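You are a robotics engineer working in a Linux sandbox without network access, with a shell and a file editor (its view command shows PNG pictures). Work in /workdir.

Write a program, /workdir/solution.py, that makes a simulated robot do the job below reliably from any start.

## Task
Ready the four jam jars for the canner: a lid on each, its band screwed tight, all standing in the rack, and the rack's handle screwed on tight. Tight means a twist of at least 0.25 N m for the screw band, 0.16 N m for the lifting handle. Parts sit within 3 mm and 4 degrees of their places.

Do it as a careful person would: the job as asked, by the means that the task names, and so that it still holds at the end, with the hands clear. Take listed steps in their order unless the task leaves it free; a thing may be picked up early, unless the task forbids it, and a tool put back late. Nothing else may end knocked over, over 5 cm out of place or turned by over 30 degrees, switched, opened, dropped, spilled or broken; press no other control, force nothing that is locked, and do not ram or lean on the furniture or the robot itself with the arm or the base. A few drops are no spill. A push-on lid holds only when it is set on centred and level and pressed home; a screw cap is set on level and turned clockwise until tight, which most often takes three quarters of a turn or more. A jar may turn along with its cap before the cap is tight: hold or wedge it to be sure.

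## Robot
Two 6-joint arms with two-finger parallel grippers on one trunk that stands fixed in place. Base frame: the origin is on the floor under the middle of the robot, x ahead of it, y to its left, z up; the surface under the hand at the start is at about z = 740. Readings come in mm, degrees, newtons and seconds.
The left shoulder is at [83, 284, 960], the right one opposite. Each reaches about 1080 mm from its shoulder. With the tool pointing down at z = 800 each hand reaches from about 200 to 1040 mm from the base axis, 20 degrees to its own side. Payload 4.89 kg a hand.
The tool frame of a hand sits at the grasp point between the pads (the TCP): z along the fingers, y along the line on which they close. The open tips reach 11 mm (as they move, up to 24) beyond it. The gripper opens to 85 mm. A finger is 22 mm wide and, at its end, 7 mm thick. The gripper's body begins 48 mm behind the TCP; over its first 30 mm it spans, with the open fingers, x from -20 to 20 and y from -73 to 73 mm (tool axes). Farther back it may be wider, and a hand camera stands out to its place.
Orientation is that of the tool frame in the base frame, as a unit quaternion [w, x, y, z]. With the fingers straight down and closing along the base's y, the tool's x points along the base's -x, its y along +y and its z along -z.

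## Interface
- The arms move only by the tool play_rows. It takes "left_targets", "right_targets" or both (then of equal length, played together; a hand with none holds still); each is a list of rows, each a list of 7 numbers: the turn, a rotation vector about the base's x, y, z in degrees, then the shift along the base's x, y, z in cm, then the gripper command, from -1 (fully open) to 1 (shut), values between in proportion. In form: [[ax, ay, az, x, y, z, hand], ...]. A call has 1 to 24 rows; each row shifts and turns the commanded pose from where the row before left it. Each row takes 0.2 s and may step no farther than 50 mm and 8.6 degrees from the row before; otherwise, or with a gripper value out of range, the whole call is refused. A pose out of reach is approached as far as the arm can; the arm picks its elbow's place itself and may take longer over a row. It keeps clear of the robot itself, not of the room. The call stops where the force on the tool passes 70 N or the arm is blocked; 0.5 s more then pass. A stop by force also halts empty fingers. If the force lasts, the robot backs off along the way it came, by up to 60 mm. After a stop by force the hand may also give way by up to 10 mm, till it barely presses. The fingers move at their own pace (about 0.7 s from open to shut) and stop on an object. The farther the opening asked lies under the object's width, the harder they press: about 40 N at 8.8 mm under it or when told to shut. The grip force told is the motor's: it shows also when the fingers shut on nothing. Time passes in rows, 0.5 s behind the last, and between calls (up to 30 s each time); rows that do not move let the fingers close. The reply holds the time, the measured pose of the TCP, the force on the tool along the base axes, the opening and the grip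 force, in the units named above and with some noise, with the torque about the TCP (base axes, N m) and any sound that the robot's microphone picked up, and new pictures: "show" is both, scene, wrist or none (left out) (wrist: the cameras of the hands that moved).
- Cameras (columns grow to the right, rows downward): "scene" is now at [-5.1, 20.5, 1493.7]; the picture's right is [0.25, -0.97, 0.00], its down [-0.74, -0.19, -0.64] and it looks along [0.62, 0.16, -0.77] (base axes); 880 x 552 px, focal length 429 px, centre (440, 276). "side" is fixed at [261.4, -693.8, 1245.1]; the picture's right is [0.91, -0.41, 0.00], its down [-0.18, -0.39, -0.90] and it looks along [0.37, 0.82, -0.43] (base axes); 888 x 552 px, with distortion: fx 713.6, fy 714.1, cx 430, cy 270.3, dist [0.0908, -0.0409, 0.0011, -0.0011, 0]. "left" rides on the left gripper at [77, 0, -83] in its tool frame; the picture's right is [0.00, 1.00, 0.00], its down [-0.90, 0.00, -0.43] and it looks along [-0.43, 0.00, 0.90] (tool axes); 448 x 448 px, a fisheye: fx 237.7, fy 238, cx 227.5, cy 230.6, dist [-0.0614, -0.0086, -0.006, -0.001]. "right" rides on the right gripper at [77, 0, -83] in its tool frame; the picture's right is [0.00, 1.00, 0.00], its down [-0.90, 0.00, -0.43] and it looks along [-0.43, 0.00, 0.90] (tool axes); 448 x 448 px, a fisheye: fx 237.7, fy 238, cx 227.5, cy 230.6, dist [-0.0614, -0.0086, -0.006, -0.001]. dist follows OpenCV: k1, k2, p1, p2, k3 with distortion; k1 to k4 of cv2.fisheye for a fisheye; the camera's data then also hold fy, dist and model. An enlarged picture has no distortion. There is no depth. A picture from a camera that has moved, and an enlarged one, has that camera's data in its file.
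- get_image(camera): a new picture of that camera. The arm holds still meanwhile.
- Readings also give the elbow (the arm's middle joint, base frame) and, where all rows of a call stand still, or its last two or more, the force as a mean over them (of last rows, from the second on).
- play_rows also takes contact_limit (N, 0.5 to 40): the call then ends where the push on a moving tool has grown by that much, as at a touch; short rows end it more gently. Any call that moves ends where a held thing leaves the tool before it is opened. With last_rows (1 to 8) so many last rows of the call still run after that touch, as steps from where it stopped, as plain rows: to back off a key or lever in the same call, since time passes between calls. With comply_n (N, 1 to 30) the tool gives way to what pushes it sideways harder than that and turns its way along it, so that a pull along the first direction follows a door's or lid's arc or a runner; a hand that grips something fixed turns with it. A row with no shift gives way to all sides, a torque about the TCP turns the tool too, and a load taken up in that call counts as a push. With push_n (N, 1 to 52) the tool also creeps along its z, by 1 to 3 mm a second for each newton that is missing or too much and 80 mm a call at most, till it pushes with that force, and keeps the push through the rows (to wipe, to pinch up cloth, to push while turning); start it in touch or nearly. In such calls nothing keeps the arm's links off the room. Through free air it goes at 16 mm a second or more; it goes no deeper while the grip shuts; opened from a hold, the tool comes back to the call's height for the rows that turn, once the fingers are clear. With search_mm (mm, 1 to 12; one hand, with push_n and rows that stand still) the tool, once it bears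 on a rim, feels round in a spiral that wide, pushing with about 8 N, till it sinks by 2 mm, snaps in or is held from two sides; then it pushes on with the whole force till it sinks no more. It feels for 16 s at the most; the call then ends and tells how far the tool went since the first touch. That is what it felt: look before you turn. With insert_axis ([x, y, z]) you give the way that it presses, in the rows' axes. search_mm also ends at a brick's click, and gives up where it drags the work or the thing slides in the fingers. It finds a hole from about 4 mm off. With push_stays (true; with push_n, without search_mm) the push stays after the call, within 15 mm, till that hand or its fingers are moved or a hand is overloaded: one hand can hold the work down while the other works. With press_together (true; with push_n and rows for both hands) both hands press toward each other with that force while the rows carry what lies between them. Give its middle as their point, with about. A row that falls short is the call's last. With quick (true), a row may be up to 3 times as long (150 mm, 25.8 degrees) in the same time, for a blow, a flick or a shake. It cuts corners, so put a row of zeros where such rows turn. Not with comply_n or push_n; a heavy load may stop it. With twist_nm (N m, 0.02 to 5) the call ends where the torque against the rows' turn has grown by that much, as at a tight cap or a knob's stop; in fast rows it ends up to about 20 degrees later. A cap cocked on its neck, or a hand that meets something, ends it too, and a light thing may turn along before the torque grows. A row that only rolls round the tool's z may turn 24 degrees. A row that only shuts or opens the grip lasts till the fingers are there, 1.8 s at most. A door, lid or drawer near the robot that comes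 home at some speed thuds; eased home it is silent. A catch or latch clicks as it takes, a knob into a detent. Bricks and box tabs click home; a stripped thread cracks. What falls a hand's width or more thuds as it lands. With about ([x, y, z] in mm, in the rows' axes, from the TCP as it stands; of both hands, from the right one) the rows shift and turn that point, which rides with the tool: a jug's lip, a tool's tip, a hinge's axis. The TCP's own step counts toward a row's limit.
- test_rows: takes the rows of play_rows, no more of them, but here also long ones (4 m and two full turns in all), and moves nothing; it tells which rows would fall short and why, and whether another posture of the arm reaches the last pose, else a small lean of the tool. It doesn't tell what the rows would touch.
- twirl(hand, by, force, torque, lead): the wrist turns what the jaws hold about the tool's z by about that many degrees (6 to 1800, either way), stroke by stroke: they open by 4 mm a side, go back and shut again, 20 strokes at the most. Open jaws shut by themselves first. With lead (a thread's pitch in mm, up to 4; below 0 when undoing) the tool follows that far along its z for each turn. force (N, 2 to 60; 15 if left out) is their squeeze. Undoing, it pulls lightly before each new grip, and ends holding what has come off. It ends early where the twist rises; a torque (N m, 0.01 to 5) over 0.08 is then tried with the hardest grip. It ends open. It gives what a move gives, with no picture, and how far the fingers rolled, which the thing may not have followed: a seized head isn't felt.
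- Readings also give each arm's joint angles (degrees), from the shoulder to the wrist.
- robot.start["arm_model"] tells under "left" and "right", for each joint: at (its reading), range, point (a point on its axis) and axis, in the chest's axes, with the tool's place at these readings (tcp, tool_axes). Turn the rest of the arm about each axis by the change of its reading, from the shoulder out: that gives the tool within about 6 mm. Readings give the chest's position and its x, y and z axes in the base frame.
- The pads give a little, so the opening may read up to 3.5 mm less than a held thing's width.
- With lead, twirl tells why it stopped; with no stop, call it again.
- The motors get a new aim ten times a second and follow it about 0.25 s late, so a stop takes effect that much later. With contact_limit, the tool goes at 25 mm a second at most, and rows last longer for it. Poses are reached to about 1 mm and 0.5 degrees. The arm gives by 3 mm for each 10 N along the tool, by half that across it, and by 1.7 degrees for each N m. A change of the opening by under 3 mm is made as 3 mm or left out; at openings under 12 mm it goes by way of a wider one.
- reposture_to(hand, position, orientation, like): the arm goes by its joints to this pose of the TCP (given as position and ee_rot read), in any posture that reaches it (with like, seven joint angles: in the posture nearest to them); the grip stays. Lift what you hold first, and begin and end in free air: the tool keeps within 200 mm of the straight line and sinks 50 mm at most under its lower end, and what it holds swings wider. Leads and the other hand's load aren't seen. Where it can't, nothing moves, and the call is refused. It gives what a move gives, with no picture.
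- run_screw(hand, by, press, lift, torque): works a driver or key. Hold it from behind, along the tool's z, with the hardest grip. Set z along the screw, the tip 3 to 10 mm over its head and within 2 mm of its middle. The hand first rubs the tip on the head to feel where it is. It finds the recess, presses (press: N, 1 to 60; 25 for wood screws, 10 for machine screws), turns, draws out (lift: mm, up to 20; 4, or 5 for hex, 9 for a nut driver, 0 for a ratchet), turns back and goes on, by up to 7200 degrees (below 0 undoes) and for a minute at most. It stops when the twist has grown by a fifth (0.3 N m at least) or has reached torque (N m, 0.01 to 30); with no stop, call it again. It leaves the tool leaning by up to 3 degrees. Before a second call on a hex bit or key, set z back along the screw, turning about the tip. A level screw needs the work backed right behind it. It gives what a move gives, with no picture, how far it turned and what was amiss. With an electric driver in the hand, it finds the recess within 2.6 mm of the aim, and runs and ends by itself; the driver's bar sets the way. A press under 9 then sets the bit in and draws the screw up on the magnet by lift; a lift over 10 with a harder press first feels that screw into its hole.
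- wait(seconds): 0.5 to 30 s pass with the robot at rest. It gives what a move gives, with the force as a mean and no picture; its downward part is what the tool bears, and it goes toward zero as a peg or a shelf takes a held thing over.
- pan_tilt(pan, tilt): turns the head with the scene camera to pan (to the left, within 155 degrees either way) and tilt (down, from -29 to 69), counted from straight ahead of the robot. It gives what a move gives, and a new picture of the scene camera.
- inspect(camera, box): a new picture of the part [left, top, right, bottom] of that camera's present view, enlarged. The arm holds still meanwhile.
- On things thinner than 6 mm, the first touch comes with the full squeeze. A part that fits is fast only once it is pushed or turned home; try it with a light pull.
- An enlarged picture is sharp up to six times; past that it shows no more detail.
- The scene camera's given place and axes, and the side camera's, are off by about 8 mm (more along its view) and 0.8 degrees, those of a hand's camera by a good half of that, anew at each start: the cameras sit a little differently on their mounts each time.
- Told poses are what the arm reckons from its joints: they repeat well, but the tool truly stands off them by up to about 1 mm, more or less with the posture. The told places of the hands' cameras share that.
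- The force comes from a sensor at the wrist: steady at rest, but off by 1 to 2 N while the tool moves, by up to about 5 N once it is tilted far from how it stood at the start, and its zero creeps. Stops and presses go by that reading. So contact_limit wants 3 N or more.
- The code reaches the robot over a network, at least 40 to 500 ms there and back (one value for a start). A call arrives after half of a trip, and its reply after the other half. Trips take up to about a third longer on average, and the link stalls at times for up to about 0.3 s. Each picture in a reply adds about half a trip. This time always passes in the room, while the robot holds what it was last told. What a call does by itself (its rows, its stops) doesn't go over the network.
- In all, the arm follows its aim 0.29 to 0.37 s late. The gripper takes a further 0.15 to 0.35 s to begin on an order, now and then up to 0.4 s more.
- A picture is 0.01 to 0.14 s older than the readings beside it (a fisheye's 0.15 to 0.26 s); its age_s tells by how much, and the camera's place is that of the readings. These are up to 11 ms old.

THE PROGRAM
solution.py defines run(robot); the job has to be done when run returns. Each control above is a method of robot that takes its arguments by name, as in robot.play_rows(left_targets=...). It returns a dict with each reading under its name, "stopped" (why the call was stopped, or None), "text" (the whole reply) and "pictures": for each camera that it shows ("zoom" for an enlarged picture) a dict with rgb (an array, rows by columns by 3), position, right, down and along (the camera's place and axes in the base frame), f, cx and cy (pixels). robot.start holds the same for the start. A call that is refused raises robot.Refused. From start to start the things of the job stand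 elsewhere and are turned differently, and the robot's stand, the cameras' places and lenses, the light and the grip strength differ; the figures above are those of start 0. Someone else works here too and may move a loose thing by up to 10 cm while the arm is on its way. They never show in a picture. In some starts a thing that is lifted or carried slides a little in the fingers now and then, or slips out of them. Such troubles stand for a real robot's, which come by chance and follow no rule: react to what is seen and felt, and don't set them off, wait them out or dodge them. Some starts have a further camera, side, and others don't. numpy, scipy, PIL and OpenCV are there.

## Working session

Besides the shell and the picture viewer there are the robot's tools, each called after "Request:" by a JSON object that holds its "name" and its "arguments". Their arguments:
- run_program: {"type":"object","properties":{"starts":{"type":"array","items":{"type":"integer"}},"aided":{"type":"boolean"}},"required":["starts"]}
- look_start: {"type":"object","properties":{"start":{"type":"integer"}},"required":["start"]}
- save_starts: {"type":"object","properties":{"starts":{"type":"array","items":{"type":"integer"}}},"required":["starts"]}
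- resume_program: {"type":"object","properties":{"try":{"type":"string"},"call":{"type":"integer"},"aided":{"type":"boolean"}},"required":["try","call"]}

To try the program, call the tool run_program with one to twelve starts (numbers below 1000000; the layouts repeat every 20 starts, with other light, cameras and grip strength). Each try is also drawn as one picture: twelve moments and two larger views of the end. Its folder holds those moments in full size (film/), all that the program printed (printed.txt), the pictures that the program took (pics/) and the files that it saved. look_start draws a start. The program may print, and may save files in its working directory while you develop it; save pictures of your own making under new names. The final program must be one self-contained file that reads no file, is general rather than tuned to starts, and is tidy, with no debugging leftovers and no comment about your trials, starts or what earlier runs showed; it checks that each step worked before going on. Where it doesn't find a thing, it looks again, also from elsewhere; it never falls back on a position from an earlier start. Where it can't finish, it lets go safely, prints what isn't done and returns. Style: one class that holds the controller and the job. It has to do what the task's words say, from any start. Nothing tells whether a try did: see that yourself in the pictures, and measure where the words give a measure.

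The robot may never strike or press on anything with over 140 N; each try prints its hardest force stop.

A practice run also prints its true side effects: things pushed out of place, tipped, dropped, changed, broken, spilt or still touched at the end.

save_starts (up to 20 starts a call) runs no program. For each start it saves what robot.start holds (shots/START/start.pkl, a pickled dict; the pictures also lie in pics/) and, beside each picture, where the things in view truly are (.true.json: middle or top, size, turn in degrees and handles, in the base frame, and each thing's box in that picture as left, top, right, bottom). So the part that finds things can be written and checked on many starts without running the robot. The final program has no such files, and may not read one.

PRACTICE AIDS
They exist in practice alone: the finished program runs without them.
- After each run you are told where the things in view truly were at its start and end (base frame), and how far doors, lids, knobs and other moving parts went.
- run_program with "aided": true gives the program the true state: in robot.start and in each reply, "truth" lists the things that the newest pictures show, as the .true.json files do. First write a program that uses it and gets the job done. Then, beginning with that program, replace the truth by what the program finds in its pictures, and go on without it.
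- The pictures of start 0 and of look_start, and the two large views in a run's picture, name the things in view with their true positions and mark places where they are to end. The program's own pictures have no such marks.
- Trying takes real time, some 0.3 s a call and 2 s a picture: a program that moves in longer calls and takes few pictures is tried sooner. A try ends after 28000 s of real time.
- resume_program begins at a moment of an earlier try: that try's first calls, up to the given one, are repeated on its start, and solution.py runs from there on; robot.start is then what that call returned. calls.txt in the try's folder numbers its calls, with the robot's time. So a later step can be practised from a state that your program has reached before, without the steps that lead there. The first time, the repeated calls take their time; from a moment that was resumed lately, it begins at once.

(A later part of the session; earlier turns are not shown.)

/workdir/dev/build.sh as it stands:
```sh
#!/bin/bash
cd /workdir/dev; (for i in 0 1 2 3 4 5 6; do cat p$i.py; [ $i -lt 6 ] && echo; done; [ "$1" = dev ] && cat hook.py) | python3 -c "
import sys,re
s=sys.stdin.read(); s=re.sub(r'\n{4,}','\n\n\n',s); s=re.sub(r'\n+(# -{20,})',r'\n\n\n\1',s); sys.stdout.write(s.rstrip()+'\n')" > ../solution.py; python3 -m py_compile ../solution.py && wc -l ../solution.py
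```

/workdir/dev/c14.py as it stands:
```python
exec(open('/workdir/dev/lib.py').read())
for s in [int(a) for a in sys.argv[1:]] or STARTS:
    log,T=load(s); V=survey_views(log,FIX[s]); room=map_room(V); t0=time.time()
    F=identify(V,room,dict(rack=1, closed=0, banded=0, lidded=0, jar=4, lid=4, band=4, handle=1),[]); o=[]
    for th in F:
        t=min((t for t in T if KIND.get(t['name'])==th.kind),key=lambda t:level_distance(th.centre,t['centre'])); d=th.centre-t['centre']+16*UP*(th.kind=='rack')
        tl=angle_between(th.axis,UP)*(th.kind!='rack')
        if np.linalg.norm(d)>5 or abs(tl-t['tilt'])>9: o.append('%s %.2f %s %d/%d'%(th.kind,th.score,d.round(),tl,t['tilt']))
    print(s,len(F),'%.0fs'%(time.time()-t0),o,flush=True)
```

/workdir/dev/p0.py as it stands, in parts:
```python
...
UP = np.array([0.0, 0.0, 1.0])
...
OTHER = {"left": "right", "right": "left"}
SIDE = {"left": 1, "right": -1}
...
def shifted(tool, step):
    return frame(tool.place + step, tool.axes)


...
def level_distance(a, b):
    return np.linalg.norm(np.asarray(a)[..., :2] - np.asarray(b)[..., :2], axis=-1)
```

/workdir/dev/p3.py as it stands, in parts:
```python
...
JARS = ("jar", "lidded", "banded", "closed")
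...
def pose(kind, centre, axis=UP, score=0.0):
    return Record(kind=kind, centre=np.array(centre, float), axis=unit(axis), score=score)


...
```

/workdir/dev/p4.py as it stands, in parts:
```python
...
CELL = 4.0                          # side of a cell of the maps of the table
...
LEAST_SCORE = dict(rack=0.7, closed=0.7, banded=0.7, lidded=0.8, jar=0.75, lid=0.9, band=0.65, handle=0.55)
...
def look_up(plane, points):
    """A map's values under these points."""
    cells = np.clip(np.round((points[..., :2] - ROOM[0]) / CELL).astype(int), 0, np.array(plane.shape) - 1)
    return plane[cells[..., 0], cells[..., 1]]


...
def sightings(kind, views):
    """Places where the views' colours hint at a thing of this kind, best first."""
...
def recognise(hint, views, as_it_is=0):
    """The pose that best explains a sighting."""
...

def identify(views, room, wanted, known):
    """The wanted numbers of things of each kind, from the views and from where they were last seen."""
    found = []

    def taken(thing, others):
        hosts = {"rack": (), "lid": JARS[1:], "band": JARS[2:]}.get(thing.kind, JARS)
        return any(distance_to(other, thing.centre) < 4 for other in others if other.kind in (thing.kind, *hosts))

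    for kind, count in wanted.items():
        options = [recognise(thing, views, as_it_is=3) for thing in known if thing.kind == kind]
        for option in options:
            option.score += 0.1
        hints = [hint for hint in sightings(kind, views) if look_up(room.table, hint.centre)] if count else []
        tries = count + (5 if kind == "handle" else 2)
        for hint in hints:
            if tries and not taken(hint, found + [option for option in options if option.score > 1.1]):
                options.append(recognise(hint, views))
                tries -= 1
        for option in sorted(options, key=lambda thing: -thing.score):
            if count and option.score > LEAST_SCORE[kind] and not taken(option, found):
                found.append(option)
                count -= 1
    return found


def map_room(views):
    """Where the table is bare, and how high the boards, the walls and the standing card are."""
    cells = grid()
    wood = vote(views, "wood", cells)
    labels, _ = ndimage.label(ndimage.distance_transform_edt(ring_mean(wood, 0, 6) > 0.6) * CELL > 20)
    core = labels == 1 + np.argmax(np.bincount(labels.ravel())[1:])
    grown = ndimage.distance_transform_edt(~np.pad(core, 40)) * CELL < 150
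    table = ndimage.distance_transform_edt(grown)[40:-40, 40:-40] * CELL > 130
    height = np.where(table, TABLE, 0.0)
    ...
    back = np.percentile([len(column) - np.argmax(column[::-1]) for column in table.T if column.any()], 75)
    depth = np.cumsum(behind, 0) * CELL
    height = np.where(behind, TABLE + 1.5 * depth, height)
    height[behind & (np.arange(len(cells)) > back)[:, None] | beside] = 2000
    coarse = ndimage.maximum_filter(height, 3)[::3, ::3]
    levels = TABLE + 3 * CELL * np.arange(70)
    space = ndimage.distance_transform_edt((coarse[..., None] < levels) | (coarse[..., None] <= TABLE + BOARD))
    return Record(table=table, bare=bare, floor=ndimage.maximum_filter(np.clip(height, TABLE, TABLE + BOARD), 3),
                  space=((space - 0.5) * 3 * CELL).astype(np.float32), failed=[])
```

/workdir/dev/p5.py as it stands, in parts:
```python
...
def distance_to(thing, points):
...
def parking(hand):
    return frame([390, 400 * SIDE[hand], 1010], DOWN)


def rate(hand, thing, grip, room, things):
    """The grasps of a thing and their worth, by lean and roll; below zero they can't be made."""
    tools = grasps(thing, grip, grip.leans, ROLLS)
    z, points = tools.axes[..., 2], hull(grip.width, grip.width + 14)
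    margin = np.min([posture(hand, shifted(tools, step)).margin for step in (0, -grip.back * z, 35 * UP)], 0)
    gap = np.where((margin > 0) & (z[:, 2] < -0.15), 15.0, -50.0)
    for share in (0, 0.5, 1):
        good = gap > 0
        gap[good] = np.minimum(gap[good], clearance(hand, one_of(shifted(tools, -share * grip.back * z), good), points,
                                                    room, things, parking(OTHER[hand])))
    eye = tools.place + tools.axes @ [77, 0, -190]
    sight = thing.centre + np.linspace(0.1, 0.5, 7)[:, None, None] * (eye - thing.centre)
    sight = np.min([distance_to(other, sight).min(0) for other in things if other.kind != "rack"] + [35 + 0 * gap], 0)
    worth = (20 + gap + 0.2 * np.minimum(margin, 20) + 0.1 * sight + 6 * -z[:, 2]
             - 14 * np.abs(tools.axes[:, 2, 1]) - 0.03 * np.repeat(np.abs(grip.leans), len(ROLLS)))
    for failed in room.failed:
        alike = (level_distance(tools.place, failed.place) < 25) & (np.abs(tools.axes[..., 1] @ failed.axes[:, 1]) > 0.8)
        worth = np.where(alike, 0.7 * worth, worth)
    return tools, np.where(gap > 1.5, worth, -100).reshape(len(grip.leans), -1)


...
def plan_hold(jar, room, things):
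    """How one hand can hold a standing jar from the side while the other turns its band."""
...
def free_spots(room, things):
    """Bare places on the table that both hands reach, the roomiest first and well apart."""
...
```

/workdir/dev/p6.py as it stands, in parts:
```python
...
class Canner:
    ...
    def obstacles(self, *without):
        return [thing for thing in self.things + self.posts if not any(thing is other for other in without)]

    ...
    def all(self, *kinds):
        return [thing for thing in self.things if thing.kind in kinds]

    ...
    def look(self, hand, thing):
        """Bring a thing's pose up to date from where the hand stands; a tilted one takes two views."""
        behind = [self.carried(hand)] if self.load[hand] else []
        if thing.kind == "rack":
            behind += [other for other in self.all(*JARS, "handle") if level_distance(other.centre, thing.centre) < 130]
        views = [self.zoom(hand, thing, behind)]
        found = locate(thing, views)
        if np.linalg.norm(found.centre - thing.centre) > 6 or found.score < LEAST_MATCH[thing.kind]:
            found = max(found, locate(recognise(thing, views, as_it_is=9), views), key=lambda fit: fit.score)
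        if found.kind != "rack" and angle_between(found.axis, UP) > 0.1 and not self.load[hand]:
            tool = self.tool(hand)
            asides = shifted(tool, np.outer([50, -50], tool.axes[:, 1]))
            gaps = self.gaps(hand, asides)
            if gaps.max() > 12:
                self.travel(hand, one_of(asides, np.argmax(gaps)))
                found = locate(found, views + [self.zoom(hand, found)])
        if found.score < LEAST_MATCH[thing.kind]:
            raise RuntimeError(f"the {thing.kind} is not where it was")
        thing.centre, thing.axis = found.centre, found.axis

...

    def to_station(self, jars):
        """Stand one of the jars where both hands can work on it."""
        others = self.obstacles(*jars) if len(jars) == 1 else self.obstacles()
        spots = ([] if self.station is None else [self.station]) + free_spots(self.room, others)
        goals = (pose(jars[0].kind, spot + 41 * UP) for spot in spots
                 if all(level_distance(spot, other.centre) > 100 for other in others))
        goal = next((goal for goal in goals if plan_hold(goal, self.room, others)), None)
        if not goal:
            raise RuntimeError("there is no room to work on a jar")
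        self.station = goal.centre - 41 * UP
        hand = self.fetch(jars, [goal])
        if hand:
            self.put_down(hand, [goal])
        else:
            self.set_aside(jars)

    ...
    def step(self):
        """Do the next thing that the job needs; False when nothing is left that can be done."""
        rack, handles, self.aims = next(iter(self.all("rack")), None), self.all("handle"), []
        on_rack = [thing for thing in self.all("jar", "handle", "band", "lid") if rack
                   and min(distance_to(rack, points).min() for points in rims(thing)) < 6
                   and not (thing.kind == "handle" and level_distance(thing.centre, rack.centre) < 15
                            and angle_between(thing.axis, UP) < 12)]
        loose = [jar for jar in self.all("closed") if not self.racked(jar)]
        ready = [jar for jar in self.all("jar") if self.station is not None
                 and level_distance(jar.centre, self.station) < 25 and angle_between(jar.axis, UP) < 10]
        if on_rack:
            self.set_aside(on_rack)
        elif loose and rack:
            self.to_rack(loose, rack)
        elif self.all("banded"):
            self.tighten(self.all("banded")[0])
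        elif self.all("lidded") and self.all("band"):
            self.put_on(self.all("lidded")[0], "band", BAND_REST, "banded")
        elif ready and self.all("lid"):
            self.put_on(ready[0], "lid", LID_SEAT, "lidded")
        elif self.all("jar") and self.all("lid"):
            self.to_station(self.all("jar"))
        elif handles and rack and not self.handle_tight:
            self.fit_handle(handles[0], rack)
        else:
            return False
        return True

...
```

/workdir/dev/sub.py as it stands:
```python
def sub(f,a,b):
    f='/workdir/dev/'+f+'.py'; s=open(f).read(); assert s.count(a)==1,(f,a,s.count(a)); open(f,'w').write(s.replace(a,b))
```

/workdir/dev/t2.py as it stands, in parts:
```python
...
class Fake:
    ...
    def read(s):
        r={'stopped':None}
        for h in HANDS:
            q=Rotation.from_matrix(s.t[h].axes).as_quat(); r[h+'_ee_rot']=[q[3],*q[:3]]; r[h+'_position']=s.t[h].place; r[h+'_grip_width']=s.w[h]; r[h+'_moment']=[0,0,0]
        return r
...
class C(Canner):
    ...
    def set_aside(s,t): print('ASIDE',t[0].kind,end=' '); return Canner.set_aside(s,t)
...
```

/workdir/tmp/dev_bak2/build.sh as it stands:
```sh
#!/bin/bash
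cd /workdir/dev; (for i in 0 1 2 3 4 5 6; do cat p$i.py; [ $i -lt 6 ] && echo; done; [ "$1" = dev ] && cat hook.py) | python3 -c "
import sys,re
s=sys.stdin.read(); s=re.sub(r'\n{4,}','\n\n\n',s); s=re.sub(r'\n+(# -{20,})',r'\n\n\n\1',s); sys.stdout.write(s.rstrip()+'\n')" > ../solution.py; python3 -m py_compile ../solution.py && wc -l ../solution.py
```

View /workdir/tmp/a.png

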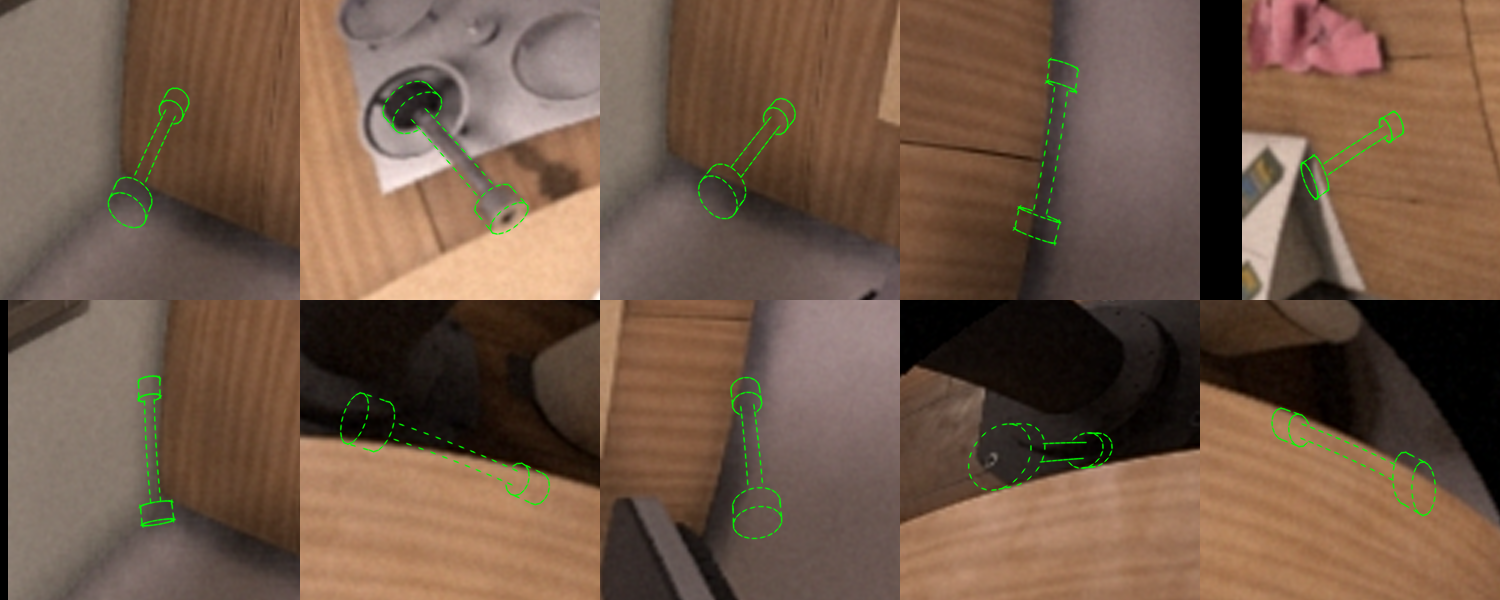

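```bash
cd /workdir && cat > tmp/ed3.py <<'E'
import sys,re; sys.path.insert(0,'dev')
from sub import sub
s=open('dev/p4.py').read()
a=s.index('def identify'); b=s.index('def map_room')
s=s[:a]+'''def identify(views, room, wanted, known):
    """The wanted numbers of things of each kind, from the views and from where they were last seen."""
    found, inland = [], ndimage.distance_transform_edt(room.table) * CELL

    def taken(thing, others):
        hosts = {"rack": (), "lid": JARS[1:], "band": JARS[2:]}.get(thing.kind, JARS)
        return any(distance_to(other, thing.centre) < 4 for other in others if other.kind in (thing.kind, *hosts))

    def likeliest(things):
        """The table's edge is easily taken for a thing, and so is what a near look has disproved."""
        return sorted(things, key=lambda thing: 0.25 * (look_up(inland, thing.centre) < 30) - thing.score + 0.3 * sum(
            other.kind == thing.kind and level_distance(other.centre, thing.centre) < 20 for other in room.disproved))

    for kind, count in wanted.items():
        options = [recognise(thing, views, as_it_is=3) for thing in known if thing.kind == kind]
        for option in options:
            option.score += 0.1
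        hints = [hint for hint in sightings(kind, views) if look_up(room.table, hint.centre)] if count else []
        tries = count + (5 if kind == "handle" else 3)
        for hint in likeliest(hints):
            if tries and not taken(hint, found + [option for option in options if option.score > 1.1]):
                options.append(recognise(hint, views))
                tries -= 1
        for option in likeliest(options):
            if count and option.score > LEAST_SCORE[kind] and not taken(option, found):
                found.append(option)
                count -= 1
    return found


'''+s[b:]
s=s.replace("failed=[])","failed=[], disproved=[])")
open('dev/p4.py','w').write(s)
sub('p6','''            raise RuntimeError(f"the {thing.kind} is not where it was")
        thing.centre''','''            self.room.disproved.append(pose(thing.kind, thing.centre))
            raise RuntimeError(f"the {thing.kind} is not where it was")
        thing.centre''')
sub('p5','''                                                    room, things, parking(OTHER[hand])))''','''                                                    room, things, idle))''')
sub('p5','''    for share in (0, 0.5, 1):
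        good''','''    idle = shifted(parking(OTHER[hand]), [20, 25 * SIDE[hand], 0])
    for share in (0, 0.5, 1):
        good''')
sub('p6','''    def to_station(self, jars):
        """Stand one of the jars where both hands can work on it."""
        others = self.obstacles(*jars) if len(jars) == 1 else self.obstacles()
        spots = ([] if self.station is None else [self.station]) + free_spots(self.room, others)
        goals = (pose(jars[0].kind, spot + 41 * UP) for spot in spots
                 if all(level_distance(spot, other.centre) > 100 for other in others))
        goal = next((goal for goal in goals if plan_hold(goal, self.room, others)), None)
        if not goal:
            raise RuntimeError("there is no room to work on a jar")
        self.station = goal.centre - 41 * UP
        hand''','''    def choose_station(self, others):
        """Find a free spot at which both hands can work on a jar; the last one if it still serves."""
        for spot in ([] if self.station is None else [self.station]) + free_spots(self.room, others):
            if (all(level_distance(spot, other.centre) > 100 for other in others)
                    and plan_hold(pose("jar", spot + 41 * UP), self.room, others)):
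                self.station = spot
                return
        raise RuntimeError("there is no room to work on a jar")

    def to_station(self, jars):
        """Stand one of the jars at the station."""
        self.choose_station(self.obstacles(*jars) if len(jars) == 1 else self.obstacles())
        goal = pose(jars[0].kind, self.station + 41 * UP)
        hand''')
sub('p6','''        if on_rack:
            self.set_aside(on_rack)''','''        if self.station is None:
            self.choose_station(self.obstacles())
        elif on_rack:
            self.set_aside(on_rack)''')
E
python3 tmp/ed3.py && dev/build.sh dev; (timeout 550 python3 dev/c14.py 107 105 112 117 > tmp/c14.txt 2>&1;  timeout 400 python3 dev/t2.py 117 118 123 >tmp/t2b.txt 2>&1 &) ; timeout 450 python3 dev/t2.py 107 102 109 110 2>&1 | cut -c1-900; cat tmp/c14.txt tmp/t2b.txt
```

```text
1691 ../solution.py
START 107 14
| ASIDE jar [l w56 tilt38] | ASIDE handle [l w10 tilt45] | [l w56 tilt0] | [r w48 tilt0] | [r w57 tilt0] | [r w56 tilt80] [l w57 tilt0] sweep 295 | [r w57 tilt0] | [l w56 tilt13] | [r w48 tilt0] | [l w57 tilt0] | [r w56 tilt80] [l w57 tilt0] sweep 295 | [r w57 tilt0] | [l w56 tilt0] | [r w48 tilt0] | [l w57 tilt0] | [r w56 tilt80] [l w57 tilt0] sweep 295 | [r w57 tilt0] | [l w56 tilt0] | [r w48 tilt0] | [r w57 tilt0] | [r w56 tilt80] [l w57 tilt0] sweep 295 | [l w57 tilt0] | [r w32 tilt0] sweep 295 | 
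   [] station [456.  -2. 740.] sim 563 cpu 57
START 102 14
| [l w56 tilt0] | [r w48 tilt0] | [l w57 tilt0] | [l w56 tilt80] [r w57 tilt0] sweep 295 | [l w57 tilt0] | [l w56 tilt0] | [r w48 tilt0] | [l w57 tilt0] | [l w56 tilt80] [r w57 tilt0] sweep 295 | [l w57 tilt0] | [l w56 tilt0] | [r w48 tilt0] | [r w57 tilt0] | [l w56 tilt80] [r w57 tilt0] sweep 295 | [l w57 tilt0] | [l w56 tilt10] | [r w48 tilt0] | [r w57 tilt7] | [l w56 tilt80] [r w57 tilt0] sweep 295 | [l w57 tilt0] | [r w32 tilt0] sweep 295 | 
   [] station [356.  -2. 740.] sim 531 cpu 53
START 109 14
| [l w56 tilt0] | [r w48 tilt0] | [l w57 tilt5] | [l w56 tilt71] [r w57 tilt0] sweep 110 | [r w57 tilt0] | [l w56 tilt0] | [r w48 tilt0] | [r w57 tilt0] | [l w56 tilt71] [r w57 tilt0] sweep 110 | [l w57 tilt0] | [l w56 tilt14] | [r w48 tilt0] | [l w57 tilt0] | [l w56 tilt71] [r w57 tilt0] sweep 110 | [l w57 tilt0] | [l w56 tilt13] | [r w48 tilt0] | [r w57 tilt7] | [l w56 tilt71] [r w57 tilt0] sweep 110 | [l w57 tilt0] | [r w32 tilt0] sweep 295 | 
   [] station [304.  -2. 740.] sim 516 cpu 51
START 110 14
| [l w56 tilt0] | [r w48 tilt0] | [r w57 tilt0] | [r w56 tilt80] [l w57 tilt0] sweep 295 | [r w57 tilt0] | [l w56 tilt0] | [r w48 tilt0] | [l w57 tilt10] | [r w56 tilt80] [l w57 tilt0] sweep 295 | [r w57 tilt0] | [l w56 tilt14] | [r w48 tilt0] | [r w57 tilt10] | [r w56 tilt80] [l w57 tilt0] sweep 295 | [r w57 tilt0] | [l w56 tilt28] | [r w48 tilt0] | [l w57 tilt9] | [r w56 tilt80] [l w57 tilt0] sweep 295 | [r w57 tilt0] | [r w32 tilt0] sweep 295 | 
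   [] station [308. -66. 740.] sim 529 cpu 43
107 14 22s []
105 14 22s []
112 14 22s ['band 1.37 [ 1. -2. -1.] 21/0']
117 14 20s []
START 117 14
| ASIDE jar [l w56 tilt31] | [l w56 tilt0] | [r w48 tilt0] | [r w57 tilt0] | [l w56 tilt80] [r w57 tilt0] sweep 295 | [l w57 tilt0] | [l w56 tilt0] | [r w48 tilt0] | [r w57 tilt0] | [l w56 tilt80] [r w57 tilt0] sweep 295 | [l w57 tilt0] | [l w56 tilt0] | [r w48 tilt0] | [l w57 tilt7] | [l w56 tilt80] [r w57 tilt0] sweep 295 | [l w57 tilt0] | [l w56 tilt0] | [r w48 tilt0] | [l w57 tilt0] | [l w56 tilt80] [r w57 tilt0] sweep 295 | [l w57 tilt0] | [r w32 tilt0] sweep 295 | 
   [] station [308.  -2. 740.] sim 550 cpu 54
START 118 14
| [l w56 tilt0] | [r w48 tilt0] | [l w57 tilt0] | [l w56 tilt80] [r w57 tilt0] sweep 295 | [l w57 tilt0] | [l w56 tilt0] | [r w48 tilt0] | [r w57 tilt0] | [l w56 tilt80] [r w57 tilt0] sweep 295 | [l w57 tilt0] | [l w56 tilt0] | [r w48 tilt0] | [r w57 tilt0] | [l w56 tilt80] [r w57 tilt0] sweep 295 | [l w57 tilt0] | [l w56 tilt12] | [r w48 tilt0] | [l w57 tilt0] | [l w56 tilt80] [r w57 tilt0] sweep 295 | [l w57 tilt0] | [l w32 tilt0] sweep 295 | 
   [] station [372.   6. 740.] sim 529 cpu 55
START 123 14
| [l w56 tilt0] | [r w48 tilt0] | [l w57 tilt0] | [r w56 tilt80] [l w57 tilt0] sweep 295 | [r w57 tilt0] | [l w56 tilt0] | [r w48 tilt0] | [r w57 tilt0] | [r w56 tilt80] [l w57 tilt0] sweep 295 | [r w57 tilt0] | [l w56 tilt0] | [r w48 tilt0] | [r w57 tilt0] | [r w56 tilt80] [l w57 tilt0] sweep 295 | [r w57 tilt0] | [l w56 tilt0] | [r w48 tilt0] | [l w57 tilt9] | [r w56 tilt80] [l w57 tilt0] sweep 295 | [r w57 tilt0] | [r w32 tilt0] sweep 295 | 
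   [] station [404.  -2. 740.] sim 526 cpu 52
```

```bash
cd /workdir
dev/build.sh dev
```

```text
1691 ../solution.py
```

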